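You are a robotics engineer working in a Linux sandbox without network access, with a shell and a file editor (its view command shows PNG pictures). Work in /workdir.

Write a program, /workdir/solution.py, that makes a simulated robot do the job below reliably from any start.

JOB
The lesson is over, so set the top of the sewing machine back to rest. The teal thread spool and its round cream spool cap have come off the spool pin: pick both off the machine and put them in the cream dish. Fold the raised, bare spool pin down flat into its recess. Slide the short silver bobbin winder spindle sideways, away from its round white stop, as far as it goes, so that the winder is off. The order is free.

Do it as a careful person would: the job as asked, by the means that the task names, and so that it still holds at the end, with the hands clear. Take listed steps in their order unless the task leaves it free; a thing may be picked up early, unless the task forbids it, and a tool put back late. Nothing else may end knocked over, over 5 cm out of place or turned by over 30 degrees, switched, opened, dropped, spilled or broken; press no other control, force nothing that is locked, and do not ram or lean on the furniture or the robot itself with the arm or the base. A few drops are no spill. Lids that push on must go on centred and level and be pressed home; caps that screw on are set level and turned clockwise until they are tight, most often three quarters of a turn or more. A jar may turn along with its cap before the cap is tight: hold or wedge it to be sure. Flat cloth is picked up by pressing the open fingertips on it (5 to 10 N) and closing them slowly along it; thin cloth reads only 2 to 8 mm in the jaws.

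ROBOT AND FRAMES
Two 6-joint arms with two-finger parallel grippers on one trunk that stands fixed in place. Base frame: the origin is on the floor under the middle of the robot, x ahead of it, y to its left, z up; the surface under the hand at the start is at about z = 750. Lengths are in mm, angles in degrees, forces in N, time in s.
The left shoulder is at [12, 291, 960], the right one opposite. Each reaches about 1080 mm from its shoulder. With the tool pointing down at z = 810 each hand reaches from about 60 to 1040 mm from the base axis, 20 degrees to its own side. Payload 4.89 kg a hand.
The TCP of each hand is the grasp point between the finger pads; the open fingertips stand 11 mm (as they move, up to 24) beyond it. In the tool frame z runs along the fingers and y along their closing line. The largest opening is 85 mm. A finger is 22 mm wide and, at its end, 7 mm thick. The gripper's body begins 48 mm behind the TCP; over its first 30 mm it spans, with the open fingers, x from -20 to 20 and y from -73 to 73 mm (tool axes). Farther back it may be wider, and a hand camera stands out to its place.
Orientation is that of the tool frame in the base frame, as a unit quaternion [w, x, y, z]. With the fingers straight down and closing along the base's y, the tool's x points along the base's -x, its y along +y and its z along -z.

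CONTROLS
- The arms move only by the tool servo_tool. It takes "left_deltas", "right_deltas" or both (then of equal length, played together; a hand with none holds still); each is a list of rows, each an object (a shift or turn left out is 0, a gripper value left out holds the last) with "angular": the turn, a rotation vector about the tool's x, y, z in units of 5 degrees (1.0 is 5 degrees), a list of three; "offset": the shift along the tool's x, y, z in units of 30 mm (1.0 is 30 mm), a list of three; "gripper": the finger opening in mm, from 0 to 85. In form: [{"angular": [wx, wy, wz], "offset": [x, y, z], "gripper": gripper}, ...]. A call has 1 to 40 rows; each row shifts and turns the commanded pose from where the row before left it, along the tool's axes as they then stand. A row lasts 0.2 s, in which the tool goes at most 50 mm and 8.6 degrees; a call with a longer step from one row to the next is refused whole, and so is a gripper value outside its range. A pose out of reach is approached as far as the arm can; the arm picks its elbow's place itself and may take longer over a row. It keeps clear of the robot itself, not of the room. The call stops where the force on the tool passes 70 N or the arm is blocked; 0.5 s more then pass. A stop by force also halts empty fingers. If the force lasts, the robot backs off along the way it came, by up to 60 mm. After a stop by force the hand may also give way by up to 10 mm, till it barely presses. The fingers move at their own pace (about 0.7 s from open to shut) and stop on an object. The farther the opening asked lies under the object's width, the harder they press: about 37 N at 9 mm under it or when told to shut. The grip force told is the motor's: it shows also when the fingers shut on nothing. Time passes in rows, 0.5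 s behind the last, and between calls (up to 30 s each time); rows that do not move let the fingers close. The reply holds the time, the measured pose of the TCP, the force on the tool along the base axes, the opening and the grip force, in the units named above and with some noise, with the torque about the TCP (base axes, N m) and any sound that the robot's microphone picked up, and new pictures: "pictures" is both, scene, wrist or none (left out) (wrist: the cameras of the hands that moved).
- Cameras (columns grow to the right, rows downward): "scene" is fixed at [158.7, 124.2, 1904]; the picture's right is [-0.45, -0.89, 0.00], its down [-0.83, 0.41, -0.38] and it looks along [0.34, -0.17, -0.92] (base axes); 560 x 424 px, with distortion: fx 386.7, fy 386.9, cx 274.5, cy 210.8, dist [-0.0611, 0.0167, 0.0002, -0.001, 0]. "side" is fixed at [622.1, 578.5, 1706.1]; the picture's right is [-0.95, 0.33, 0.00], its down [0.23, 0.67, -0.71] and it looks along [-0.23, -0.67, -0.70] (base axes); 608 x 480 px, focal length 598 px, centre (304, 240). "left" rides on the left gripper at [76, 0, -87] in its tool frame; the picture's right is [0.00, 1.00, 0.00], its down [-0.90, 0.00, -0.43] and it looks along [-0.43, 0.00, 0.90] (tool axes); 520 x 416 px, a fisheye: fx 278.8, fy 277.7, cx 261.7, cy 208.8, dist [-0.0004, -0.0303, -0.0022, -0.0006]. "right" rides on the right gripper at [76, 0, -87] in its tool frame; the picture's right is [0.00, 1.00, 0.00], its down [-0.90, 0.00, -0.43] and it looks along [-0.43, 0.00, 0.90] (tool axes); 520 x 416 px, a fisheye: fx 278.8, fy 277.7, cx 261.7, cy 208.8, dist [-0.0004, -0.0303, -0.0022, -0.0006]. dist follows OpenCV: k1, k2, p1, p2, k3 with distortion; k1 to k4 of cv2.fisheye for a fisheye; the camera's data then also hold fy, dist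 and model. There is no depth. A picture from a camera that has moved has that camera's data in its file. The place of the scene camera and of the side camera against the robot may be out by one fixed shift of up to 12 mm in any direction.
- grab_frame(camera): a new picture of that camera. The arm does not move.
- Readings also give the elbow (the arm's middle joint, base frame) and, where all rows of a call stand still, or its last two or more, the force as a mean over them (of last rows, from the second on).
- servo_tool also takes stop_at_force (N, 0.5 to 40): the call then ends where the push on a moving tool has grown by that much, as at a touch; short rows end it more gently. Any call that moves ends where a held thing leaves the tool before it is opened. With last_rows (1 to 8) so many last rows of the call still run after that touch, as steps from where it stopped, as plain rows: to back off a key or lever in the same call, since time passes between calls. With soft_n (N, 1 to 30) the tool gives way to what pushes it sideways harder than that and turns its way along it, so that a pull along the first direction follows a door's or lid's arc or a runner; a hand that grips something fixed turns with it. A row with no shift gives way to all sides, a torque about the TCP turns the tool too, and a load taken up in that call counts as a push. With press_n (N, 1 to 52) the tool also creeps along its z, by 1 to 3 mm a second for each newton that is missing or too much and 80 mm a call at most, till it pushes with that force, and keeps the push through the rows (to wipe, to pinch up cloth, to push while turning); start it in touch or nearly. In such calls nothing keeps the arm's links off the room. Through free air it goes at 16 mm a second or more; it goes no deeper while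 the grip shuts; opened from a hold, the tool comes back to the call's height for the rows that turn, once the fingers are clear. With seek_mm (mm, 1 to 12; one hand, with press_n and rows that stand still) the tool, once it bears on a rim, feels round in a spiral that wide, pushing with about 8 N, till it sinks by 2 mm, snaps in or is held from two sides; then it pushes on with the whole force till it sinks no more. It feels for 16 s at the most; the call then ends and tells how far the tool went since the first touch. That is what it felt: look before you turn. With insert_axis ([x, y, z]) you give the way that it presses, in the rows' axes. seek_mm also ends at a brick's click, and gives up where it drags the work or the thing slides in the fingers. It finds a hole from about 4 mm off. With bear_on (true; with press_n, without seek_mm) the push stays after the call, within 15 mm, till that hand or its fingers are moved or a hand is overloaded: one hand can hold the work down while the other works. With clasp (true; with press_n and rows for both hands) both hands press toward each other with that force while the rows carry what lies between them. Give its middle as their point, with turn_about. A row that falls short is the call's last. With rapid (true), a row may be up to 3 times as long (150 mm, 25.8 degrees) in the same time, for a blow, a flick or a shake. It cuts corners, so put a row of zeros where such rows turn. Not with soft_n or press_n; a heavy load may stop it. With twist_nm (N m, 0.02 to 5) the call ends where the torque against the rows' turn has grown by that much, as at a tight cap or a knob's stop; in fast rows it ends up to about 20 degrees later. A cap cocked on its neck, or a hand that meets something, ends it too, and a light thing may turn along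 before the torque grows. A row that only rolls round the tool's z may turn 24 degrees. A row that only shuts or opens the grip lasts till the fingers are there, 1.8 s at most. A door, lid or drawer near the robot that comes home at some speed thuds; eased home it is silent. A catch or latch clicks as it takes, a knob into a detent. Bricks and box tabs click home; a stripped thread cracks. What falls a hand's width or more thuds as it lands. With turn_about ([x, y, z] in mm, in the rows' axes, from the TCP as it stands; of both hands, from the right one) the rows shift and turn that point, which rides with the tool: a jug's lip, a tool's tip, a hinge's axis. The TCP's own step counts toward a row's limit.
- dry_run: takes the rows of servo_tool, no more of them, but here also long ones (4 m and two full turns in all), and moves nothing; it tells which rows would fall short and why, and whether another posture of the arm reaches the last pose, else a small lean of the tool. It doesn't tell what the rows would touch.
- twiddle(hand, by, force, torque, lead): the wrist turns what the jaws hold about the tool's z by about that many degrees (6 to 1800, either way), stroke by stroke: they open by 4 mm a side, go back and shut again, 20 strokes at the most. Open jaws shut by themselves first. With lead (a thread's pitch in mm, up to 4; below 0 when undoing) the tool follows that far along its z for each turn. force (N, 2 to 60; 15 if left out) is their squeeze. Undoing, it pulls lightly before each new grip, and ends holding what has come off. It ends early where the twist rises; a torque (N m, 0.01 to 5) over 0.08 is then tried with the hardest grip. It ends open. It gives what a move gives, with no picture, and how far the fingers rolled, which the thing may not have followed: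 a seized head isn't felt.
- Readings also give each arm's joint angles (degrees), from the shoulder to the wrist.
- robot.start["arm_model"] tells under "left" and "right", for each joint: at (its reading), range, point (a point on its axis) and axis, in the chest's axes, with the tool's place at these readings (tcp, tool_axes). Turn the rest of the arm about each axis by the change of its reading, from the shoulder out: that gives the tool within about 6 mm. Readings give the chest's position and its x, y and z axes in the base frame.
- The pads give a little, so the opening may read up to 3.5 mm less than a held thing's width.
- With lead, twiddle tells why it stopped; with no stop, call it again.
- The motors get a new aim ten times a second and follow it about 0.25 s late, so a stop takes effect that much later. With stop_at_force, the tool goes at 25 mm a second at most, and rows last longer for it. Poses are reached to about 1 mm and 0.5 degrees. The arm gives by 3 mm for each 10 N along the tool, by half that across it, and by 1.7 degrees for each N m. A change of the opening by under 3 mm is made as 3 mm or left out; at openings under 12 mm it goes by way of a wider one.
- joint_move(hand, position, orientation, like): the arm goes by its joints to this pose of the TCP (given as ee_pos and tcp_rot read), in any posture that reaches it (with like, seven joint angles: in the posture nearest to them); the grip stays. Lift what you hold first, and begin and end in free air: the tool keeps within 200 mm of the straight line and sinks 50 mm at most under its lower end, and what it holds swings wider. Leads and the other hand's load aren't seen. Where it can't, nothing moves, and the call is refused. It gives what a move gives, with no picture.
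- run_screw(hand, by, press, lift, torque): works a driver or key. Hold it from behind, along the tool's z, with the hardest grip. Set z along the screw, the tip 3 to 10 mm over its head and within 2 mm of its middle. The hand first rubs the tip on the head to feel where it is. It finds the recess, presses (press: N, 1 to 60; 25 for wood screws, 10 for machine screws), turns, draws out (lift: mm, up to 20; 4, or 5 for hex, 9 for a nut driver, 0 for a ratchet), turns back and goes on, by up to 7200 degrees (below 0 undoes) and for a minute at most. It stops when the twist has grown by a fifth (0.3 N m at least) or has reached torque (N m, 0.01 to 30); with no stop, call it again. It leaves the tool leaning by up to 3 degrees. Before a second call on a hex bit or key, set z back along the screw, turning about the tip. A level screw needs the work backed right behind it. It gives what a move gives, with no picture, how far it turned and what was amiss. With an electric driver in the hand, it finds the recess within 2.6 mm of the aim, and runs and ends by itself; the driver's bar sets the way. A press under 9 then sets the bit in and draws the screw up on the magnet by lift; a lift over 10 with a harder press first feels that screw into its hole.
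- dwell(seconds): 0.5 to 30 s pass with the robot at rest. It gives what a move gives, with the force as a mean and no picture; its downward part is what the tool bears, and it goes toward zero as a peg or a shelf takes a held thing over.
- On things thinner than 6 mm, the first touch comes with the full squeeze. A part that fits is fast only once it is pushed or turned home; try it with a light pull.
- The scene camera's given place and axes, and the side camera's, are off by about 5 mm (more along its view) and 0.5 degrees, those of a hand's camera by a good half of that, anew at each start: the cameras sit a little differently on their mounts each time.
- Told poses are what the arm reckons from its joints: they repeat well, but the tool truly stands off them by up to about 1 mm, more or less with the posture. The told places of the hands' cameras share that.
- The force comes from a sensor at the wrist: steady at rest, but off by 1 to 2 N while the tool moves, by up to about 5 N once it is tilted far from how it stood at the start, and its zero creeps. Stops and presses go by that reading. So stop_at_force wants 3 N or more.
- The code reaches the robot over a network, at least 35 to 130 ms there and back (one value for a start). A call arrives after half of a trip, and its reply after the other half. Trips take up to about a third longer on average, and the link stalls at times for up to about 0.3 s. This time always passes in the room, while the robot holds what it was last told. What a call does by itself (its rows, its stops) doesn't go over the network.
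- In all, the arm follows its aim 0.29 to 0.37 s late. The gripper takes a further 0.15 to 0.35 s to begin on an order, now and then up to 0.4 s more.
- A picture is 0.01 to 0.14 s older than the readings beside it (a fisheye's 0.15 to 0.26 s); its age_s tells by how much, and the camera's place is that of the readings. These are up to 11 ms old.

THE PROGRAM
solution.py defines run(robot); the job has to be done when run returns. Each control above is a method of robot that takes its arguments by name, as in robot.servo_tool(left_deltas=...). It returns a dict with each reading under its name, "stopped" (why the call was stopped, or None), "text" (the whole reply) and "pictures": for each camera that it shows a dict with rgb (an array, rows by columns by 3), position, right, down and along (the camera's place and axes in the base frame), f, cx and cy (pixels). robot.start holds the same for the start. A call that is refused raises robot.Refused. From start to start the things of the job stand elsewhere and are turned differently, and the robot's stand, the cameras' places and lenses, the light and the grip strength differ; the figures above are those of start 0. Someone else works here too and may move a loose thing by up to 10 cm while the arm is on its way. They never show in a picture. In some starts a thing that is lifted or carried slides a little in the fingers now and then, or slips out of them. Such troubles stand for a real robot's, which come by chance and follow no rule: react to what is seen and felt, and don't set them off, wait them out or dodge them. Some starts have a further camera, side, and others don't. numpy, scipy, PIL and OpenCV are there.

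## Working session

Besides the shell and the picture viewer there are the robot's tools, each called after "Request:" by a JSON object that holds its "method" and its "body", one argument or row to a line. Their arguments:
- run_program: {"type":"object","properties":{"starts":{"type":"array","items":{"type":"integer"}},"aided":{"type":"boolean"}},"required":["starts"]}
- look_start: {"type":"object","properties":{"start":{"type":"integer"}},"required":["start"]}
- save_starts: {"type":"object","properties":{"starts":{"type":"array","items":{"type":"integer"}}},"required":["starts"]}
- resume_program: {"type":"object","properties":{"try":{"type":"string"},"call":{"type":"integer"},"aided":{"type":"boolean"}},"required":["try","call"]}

Start 0 reads:
time: 0.0
left_ee_pos: [348.9, 170.0, 1294.8]
left_tcp_rot: [0.0, 0.0, 1.0, 0.0]
left_contact_force: [0.0, 0.0, 0.0]
left_ft_torque: [0.0, 0.0, 0.0]
left_opening: 85.0
left_grip_force: 0.1
left_joint angles: [20.4, -13.4, 0.0, 78.8, 65.4, 90.0, 20.3]
left_elbow: [-35.0, 447.9, 1373.2]
right_ee_pos: [372.8, -106.7, 1321.0]
right_tcp_rot: [0.0, -0.001, 1.0, 0.0]
right_contact_force: [0.0, 0.0, 0.0]
right_ft_torque: [0.0, 0.0, 0.0]
right_opening: 85.0
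right_grip_force: 0.0
right_joint angles: [27.4, -3.6, 0.0, 66.5, 62.9, 90.0, 27.3]
right_elbow: [32.9, -425.9, 1383.9]
chest position: [-0.0, 0.1, 960.0]
chest axes: [[1.0, 0.0, 0.0], [0.0, 1.0, 0.0], [0.0, 0.0, 1.0]]
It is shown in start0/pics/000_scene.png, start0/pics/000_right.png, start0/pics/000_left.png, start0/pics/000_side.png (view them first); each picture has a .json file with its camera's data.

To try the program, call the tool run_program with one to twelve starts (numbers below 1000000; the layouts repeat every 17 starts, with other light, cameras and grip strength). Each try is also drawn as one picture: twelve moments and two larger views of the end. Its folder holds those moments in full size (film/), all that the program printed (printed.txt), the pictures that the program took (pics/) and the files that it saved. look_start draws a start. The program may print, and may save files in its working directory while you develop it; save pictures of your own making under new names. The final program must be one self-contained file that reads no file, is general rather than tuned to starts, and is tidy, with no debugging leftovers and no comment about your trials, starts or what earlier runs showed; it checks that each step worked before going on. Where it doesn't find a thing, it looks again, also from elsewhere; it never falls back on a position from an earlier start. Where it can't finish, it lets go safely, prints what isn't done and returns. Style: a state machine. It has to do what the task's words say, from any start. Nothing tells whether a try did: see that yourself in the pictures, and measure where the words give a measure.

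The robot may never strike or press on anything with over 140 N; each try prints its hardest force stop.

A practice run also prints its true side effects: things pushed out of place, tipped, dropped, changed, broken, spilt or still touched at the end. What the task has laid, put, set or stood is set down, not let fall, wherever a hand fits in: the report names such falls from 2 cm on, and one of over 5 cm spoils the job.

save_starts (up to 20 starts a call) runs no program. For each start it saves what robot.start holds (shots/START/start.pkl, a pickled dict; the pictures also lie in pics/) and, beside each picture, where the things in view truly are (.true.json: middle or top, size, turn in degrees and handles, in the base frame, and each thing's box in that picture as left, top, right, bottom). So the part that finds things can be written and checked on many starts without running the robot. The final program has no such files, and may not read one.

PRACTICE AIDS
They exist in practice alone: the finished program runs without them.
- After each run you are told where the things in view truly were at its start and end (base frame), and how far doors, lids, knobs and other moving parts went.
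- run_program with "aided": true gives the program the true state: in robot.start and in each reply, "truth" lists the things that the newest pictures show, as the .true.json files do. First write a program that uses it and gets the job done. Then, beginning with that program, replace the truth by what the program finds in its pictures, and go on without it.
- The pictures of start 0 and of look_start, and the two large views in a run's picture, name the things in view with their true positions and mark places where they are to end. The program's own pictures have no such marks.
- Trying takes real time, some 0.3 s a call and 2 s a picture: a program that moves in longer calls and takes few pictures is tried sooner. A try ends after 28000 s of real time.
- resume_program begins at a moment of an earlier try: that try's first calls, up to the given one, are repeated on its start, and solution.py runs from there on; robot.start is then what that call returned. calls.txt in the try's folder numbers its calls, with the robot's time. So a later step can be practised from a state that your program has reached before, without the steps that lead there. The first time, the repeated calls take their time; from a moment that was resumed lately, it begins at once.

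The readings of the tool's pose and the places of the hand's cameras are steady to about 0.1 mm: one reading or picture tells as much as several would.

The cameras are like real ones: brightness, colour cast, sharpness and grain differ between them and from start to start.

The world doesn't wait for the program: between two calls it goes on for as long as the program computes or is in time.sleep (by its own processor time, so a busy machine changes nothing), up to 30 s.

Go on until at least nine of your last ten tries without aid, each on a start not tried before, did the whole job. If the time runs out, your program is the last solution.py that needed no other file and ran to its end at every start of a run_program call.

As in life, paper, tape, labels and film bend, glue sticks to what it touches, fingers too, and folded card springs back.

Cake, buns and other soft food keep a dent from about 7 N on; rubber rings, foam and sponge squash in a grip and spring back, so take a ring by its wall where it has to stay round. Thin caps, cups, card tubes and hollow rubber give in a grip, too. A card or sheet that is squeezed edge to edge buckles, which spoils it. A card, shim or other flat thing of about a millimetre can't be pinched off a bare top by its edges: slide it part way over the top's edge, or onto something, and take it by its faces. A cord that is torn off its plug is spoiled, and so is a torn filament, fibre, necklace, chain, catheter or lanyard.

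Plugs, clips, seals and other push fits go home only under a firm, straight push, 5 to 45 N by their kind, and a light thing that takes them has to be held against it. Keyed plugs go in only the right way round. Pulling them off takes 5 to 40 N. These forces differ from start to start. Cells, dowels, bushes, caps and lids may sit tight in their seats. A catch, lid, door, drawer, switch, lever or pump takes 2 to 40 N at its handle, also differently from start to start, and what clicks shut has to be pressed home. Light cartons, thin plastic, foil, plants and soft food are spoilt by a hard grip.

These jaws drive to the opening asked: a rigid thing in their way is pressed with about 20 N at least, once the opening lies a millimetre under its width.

```bash
cd /workdir; ls -laR . | head -50; cat start0/pics/*.json; nproc; python3 -c "import cv2, scipy, numpy; print(cv2.__version__, scipy.__version__, numpy.__version__)"; pip list 2>/dev/null
```

```text
.:
total 16
drwxr-xr-x  4 agent agent 4096 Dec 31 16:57 .
drwxr-xr-x 22 root  root  4096 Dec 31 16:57 ..
drwxr-xr-x  2 agent agent 4096 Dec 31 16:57 pics
drwxr-xr-x  3 agent agent 4096 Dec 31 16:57 start0

./pics:
total 8
drwxr-xr-x 2 agent agent 4096 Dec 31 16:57 .
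drwxr-xr-x 4 agent agent 4096 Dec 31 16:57 ..

./start0:
total 12
drwxr-xr-x 3 agent agent 4096 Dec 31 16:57 .
drwxr-xr-x 4 agent agent 4096 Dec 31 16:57 ..
drwxr-xr-x 2 agent agent 4096 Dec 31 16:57 pics

./start0/pics:
total 1356
drwxr-xr-x 2 agent agent   4096 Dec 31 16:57 .
drwxr-xr-x 3 agent agent   4096 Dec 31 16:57 ..
-rw-r--r-- 1 agent agent    269 Jan  1  1970 000_left.json
-rw-r--r-- 1 agent agent 272923 Jan  1  1970 000_left.png
-rw-r--r-- 1 agent agent    272 Jan  1  1970 000_right.json
-rw-r--r-- 1 agent agent 274561 Jan  1  1970 000_right.png
-rw-r--r-- 1 agent agent    274 Jan  1  1970 000_scene.json
-rw-r--r-- 1 agent agent 385643 Jan  1  1970 000_scene.png
-rw-r--r-- 1 agent agent    196 Jan  1  1970 000_side.json
-rw-r--r-- 1 agent agent 420500 Jan  1  1970 000_side.png
{"position": [271.9, 169.9, 1381.2], "right": [0.001, 1.0, 0.0009], "down": [0.902, -0.0013, 0.4319], "along": [0.4319, 0.0003, -0.902], "f": 278.8, "cx": 261.7, "cy": 208.8, "fy": 277.7, "dist": [-0.0004, -0.0303, -0.0022, -0.0006], "model": "fisheye", "age_s": 0.226}{"position": [295.9, -107.1, 1407.5], "right": [-0.0006, 1.0, 0.001], "down": [0.9022, 0.0001, 0.4313], "along": [0.4313, 0.0012, -0.9022], "f": 278.8, "cx": 261.7, "cy": 208.8, "fy": 277.7, "dist": [-0.0004, -0.0303, -0.0022, -0.0006], "model": "fisheye", "age_s": 0.217}{"position": [158.7, 124.2, 1904.0], "right": [-0.4488, -0.8936, 0.0], "down": [-0.8252, 0.4145, -0.3838], "along": [0.343, -0.1723, -0.9234], "f": 386.7, "cx": 274.5, "cy": 210.8, "fy": 386.9, "dist": [-0.0611, 0.0167, 0.0002, -0.001, 0], "model": "radial", "age_s": 0.016}{"position": [622.1, 578.5, 1706.1], "right": [-0.9455, 0.3255, 0.0], "down": [0.2294, 0.6664, -0.7094], "along": [-0.2309, -0.6708, -0.7048], "f": 598.3, "cx": 304.0, "cy": 240.0, "age_s":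 0.043}2
4.12.0 1.16.1 2.3.5
```

View /workdir/start0/pics/000_scene.png

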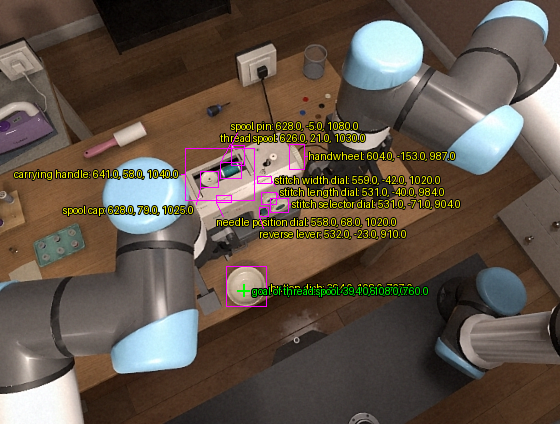

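View /workdir/start0/pics/000_right.png

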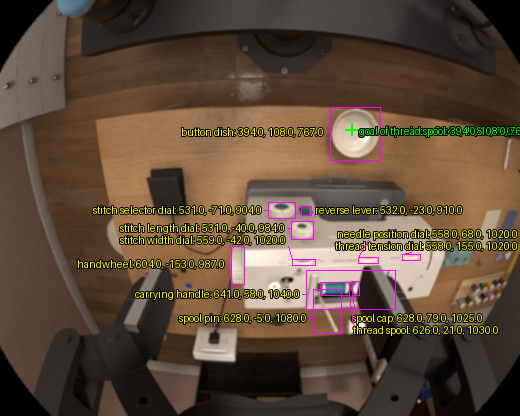

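View /workdir/start0/pics/000_left.png

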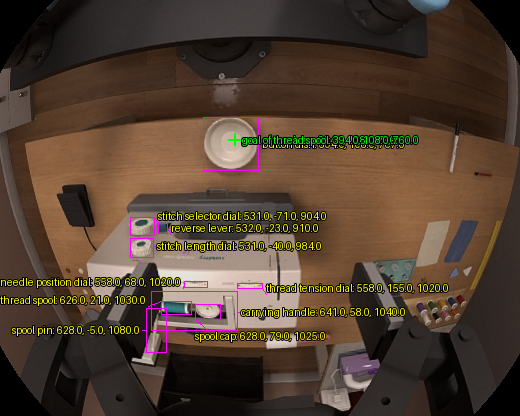

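View /workdir/start0/pics/000_side.png

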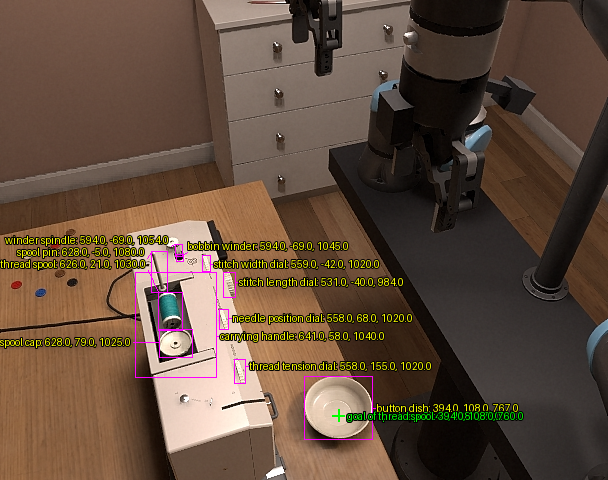

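Request:
{"method": "save_starts", "body": {
  "starts": [0,1,2,3,4,5,6,7,8,9,10,11,12,13,14,15,16]
}}

```text
shots/0: start.pkl, pics/000_scene.true.json, pics/000_right.true.json, pics/000_left.true.json, pics/000_side.true.json
shots/1: start.pkl, pics/000_scene.true.json, pics/000_right.true.json, pics/000_left.true.json, pics/000_side.true.json
shots/2: start.pkl, pics/000_scene.true.json, pics/000_right.true.json, pics/000_left.true.json, pics/000_side.true.json
shots/3: start.pkl, pics/000_scene.true.json, pics/000_right.true.json, pics/000_left.true.json, pics/000_side.true.json
shots/4: start.pkl, pics/000_scene.true.json, pics/000_right.true.json, pics/000_left.true.json, pics/000_side.true.json
shots/5: start.pkl, pics/000_scene.true.json, pics/000_right.true.json, pics/000_left.true.json, pics/000_side.true.json
shots/6: start.pkl, pics/000_scene.true.json, pics/000_right.true.json, pics/000_left.true.json, pics/000_side.true.json
shots/7: start.pkl, pics/000_scene.true.json, pics/000_right.true.json, pics/000_left.true.json, pics/000_side.true.json
shots/8: start.pkl, pics/000_scene.true.json, pics/000_right.true.json, pics/000_left.true.json, pics/000_side.true.json
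shots/9: start.pkl, pics/000_scene.true.json, pics/000_right.true.json, pics/000_left.true.json, pics/000_side.true.json
shots/10: start.pkl, pics/000_scene.true.json, pics/000_right.true.json, pics/000_left.true.json, pics/000_side.true.json
shots/11: start.pkl, pics/000_scene.true.json, pics/000_right.true.json, pics/000_left.true.json, pics/000_side.true.json
shots/12: start.pkl, pics/000_scene.true.json, pics/000_right.true.json, pics/000_left.true.json, pics/000_side.true.json
shots/13: start.pkl, pics/000_scene.true.json, pics/000_right.true.json, pics/000_left.true.json, pics/000_side.true.json
shots/14: start.pkl, pics/000_scene.true.json, pics/000_right.true.json, pics/000_left.true.json, pics/000_side.true.json
shots/15: start.pkl, pics/000_scene.true.json, pics/000_right.true.json, pics/000_left.true.json, pics/000_side.true.json
shots/16: start.pkl, pics/000_scene.true.json, pics/000_right.true.json, pics/000_left.true.json, pics/000_side.true.json
```

```bash
cd /workdir; ls -R . | head -60
```

```text
.:
pics
shots
start0

./pics:

./shots:
0
1
10
11
12
13
14
15
16
2
3
4
5
6
7
8
9

./shots/0:
pics
start.pkl

./shots/0/pics:
000_left.json
000_left.png
000_left.true.json
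000_right.json
000_right.png
000_right.true.json
000_scene.json
000_scene.png
000_scene.true.json
000_side.json
000_side.png
000_side.true.json

./shots/1:
pics
start.pkl

./shots/1/pics:
000_left.json
000_left.png
000_left.true.json
000_right.json
000_right.png
000_right.true.json
000_scene.json
000_scene.png
000_scene.true.json
000_side.json
000_side.png
```

```bash
cd /workdir; cat shots/0/pics/000_side.true.json; echo; python3 -c "
import pickle
d=pickle.load(open('shots/0/start.pkl','rb'))
for k,v in d.items():
    if k=='pictures':
        for c,p in v.items(): print(c,{a:(b if a!='rgb' else b.shape) for a,b in p.items()})
    else: print(k,repr(v))
"
```

```text
{"time_s": 0.0, "things": [{"name": "spool cap", "centre": [628.0, 79.0, 1025.0], "size": [43.0, 43.0, 13.0], "yaw": 90.0, "tilt": 180, "foot_top_z": [1018.0, 1031.0], "box": [159, 329, 192, 357]}, {"name": "button dish", "centre": [394.0, 108.0, 767.0], "size": [116.0, 113.0, 34.0], "yaw": 24.0, "tilt": 0, "foot_top_z": [750.0, 784.0], "box": [304, 376, 372, 439]}, {"name": "thread spool", "centre": [626.0, 21.0, 1030.0], "size": [26.0, 26.0, 48.0], "yaw": 180.0, "tilt": 90, "foot_top_z": [1015.0, 1045.0], "box": [158, 292, 182, 330]}, {"name": "spool pin", "centre": [628.0, -5.0, 1080.0], "handles": [[628.0, 3.0, 1126.0]], "moves": "turns", "axis": [1.0, 0.0, 0.0], "pivot": [628.0, -12.0, 1042.0], "now": 80.0, "shut_open": [0.0, 80.0], "box": [151, 251, 167, 292]}, {"name": "bobbin winder", "centre": [594.0, -69.0, 1045.0], "handles": [[594.0, -69.0, 1056.0]], "moves": "slides", "axis": [0.0, -1.0, 0.0], "now": 7.0, "shut_open": [0.0, 7.0], "box": [176, 254, 183, 261]}, {"name": "thread tension dial", "centre": [558.0, 155.0, 1020.0], "handles": [[558.0, 161.0, 1045.0]], "moves": "turns", "axis": [1.0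, 0.0, 0.0], "pivot": [561.0, 155.0, 1019.0], "now": 41.1, "shut_open": [0.0, 110.0], "box": [234, 359, 245, 383]}, {"name": "winder spindle", "centre": [594.0, -69.0, 1054.0], "moves": "turns", "axis": [0.0, 0.0, 1.0], "pivot": [594.0, -69.0, 1045.0], "now": 0.0, "shut_open": [0.0, 360.0], "box": [175, 244, 182, 256]}, {"name": "stitch width dial", "centre": [559.0, -42.0, 1020.0], "handles": [[559.0, -34.0, 1044.0]], "moves": "turns", "axis": [1.0, 0.0, 0.0], "pivot": [561.0, -43.0, 1019.0], "now": -0.0, "shut_open": [0.0, 88.0], "box": [202, 255, 210, 271]}, {"name": "needle position dial", "centre": [558.0, 68.0, 1020.0], "handles": [[558.0, 68.0, 1046.0]], "moves": "turns", "axis": [1.0, 0.0, 0.0], "pivot": [561.0, 68.0, 1019.0], "now": 24.0, "shut_open": [0.0, 48.0], "box": [219, 309, 228, 329]}, {"name": "stitch length dial", "centre": [531.0, -40.0, 984.0], "handles": [[530.0, -40.0, 984.0]], "moves": "turns", "axis": [1.0, 0.0, 0.0], "pivot": [538.0, -40.0, 984.0], "now": 100.0, "shut_open": [0.0, 200.0], "box": [223, 272, 235, 297]}, {"name": "carrying handle", "centre": [641.0, 58.0, 1040.0], "handles": [[659.0, 91.0, 1042.0]], "moves": "turns", "axis": [0.0, -1.0, 0.0], "pivot": [588.0, 49.0, 1039.0], "now": -0.0, "shut_open": [0.0, 90.0], "box": [135, 272, 216, 377]}, {"name": "handwheel", "centre": [604.0, -153.0, 987.0], "handles": [[604.0, -154.0, 987.0]], "moves": "turns", "axis": [0.0, -1.0, 0.0], "pivot": [604.0, -151.0, 987.0], "now": -0.0, "shut_open": [0.0, 360.0]}, {"name": "stitch selector dial", "centre": [531.0, -71.0, 904.0], "handles": [[530.0, -71.0, 904.0]], "moves": "turns", "axis": [1.0, 0.0, 0.0], "pivot": [538.0, -71.0, 904.0], "now": 60.0, "shut_open": [0.0, 180.0]}, {"name": "reverse lever", "centre": [532.0, -23.0, 910.0], "moves": "slides",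 "axis": [0.0, 0.0, -1.0], "now": -0.0, "shut_open": [0.0, 20.0]}]}
stopped None
text 'time: 0.0\nleft_ee_pos: [348.9, 170.0, 1294.8]\nleft_tcp_rot: [0.0, 0.0, 1.0, 0.0]\nleft_contact_force: [0.0, 0.0, 0.0]\nleft_ft_torque: [0.0, 0.0, 0.0]\nleft_opening: 85.0\nleft_grip_force: 0.1\nleft_joint angles: [20.4, -13.4, 0.0, 78.8, 65.4, 90.0, 20.3]\nleft_elbow: [-35.0, 447.9, 1373.2]\nright_ee_pos: [372.8, -106.7, 1321.0]\nright_tcp_rot: [0.0, -0.001, 1.0, 0.0]\nright_contact_force: [0.0, 0.0, 0.0]\nright_ft_torque: [0.0, 0.0, 0.0]\nright_opening: 85.0\nright_grip_force: 0.0\nright_joint angles: [27.4, -3.6, 0.0, 66.5, 62.9, 90.0, 27.3]\nright_elbow: [32.9, -425.9, 1383.9]\nchest position: [-0.0, 0.1, 960.0]\nchest axes: [[1.0, 0.0, 0.0], [0.0, 1.0, 0.0], [0.0, 0.0, 1.0]]'
time 0.0
left_ee_pos [348.9, 170.0, 1294.8]
left_tcp_rot [0.0, 0.0, 1.0, 0.0]
left_contact_force [0.0, 0.0, 0.0]
left_ft_torque [0.0, 0.0, 0.0]
left_opening 85.0
left_grip_force 0.1
left_joint angles [20.4, -13.4, 0.0, 78.8, 65.4, 90.0, 20.3]
left_elbow [-35.0, 447.9, 1373.2]
right_ee_pos [372.8, -106.7, 1321.0]
right_tcp_rot [0.0, -0.001, 1.0, 0.0]
right_contact_force [0.0, 0.0, 0.0]
right_ft_torque [0.0, 0.0, 0.0]
right_opening 85.0
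right_grip_force 0.0
right_joint angles [27.4, -3.6, 0.0, 66.5, 62.9, 90.0, 27.3]
right_elbow [32.9, -425.9, 1383.9]
chest position [-0.0, 0.1, 960.0]
chest axes [[1.0, 0.0, 0.0], [0.0, 1.0, 0.0], [0.0, 0.0, 1.0]]
scene {'position': array([ 158.7,  124.2, 1904. ]), 'right': array([-0.4488, -0.8936,  0.    ]), 'down': array([-0.8252,  0.4145, -0.3838]), 'along': array([ 0.343 , -0.1723, -0.9234]), 'f': 386.7, 'cx': 274.5, 'cy': 210.8, 'fy': 386.9, 'dist': array([-0.0611,  0.0167,  0.0002, -0.001 ,  0.    ]), 'model': 'radial', 'age_s': 0.016, 'rgb': (424, 560, 3)}
right {'position': array([ 295.9, -107.1, 1407.5]), 'right': array([-6.e-04,  1.e+00,  1.e-03]), 'down': array([9.022e-01, 1.000e-04, 4.313e-01]), 'along': array([ 0.4313,  0.0012, -0.9022]), 'f': 278.8, 'cx': 261.7, 'cy': 208.8, 'fy': 277.7, 'dist': array([-0.0004, -0.0303, -0.0022, -0.0006]), 'model': 'fisheye', 'age_s': 0.217, 'rgb': (416, 520, 3)}
left {'position': array([ 271.9,  169.9, 1381.2]), 'right': array([1.e-03, 1.e+00, 9.e-04]), 'down': array([ 0.902 , -0.0013,  0.4319]), 'along': array([ 4.319e-01,  3.000e-04, -9.020e-01]), 'f': 278.8, 'cx': 261.7, 'cy': 208.8, 'fy': 277.7, 'dist': array([-0.0004, -0.0303, -0.0022, -0.0006]), 'model': 'fisheye', 'age_s': 0.226, 'rgb': (416, 520, 3)}
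side {'position': array([ 622.1,  578.5, 1706.1]), 'right': array([-0.9455,  0.3255,  0.    ]), 'down': array([ 0.2294,  0.6664, -0.7094]), 'along': array([-0.2309, -0.6708, -0.7048]), 'f': 598.3, 'cx': 304.0, 'cy': 240.0, 'age_s': 0.043, 'rgb': (480, 608, 3)}
arm_model {'left': {'at': [20.35, -13.44, 0.0, 78.79, 65.38, 90.02, 20.31], 'range': [[-170.0, 170.0], [-95.0, 112.0], [0.0, 0.0], [2.0, 164.0], [-66.0, 273.0], [-170.0, 170.0], [-175.0, 175.0]], 'point': [[60.0, 420.0, 0.0], [12.0, 290.6, 0.0], [12.0, 290.6, 0.0], [-35.1, 447.8, 413.4], [299.0, 323.9, 576.9], [254.8, 204.8, 576.9], [348.6, 170.0, 476.9]], 'axis': [[0.0, 0.0, -1.0], [0.3478, 0.9376, 0.0], [0.0, 0.0, 0.0], [0.3478, 0.9376, 0.0], [-0.3478, -0.9376, 0.0], [0.9376, -0.3478, 0.0006], [-0.0007, -0.0002, 1.0]], 'slides': [False, False, False, False, False, False, False], 'tcp': [348.7, 170.1, 334.9], 'tool_axes': [[-1.0, 0.0007, -0.0007], [0.0007, 1.0, 0.0002], [0.0007, 0.0002, -1.0]]}, 'right': {'at': [27.41, -3.64, 0.0, 66.48, 62.86, 89.99, 27.34], 'range': [[-170.0, 170.0], [-95.0, 112.0], [0.0, 0.0], [2.0, 164.0], [-66.0, 273.0], [-170.0, 170.0], [-175.0, 175.0]], 'point': [[60.0, -420.0, 0.0], [-3.5, -297.5, 0.0], [-3.5, -297.5, 0.0], [32.8, -426.2, 424.1], [342.4, -265.6, 603.1], [283.9, -152.9, 603.1], [372.7, -106.8, 503.1]], 'axis': [[0.0, 0.0, 1.0], [-0.4604, 0.8877, 0.0], [0.0, 0.0, 0.0], [-0.4604, 0.8877, 0.0], [0.4604, -0.8877, 0.0], [-0.8877, -0.4604, -0.0004], [0.0003, 0.0003, -1.0]], 'slides': [False, False, False, False, False, False, False], 'tcp': [372.8, -106.8, 361.1], 'tool_axes': [[-1.0, -0.0013, -0.0003], [-0.0013, 1.0, 0.0003], [0.0003, 0.0003, -1.0]]}}
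```

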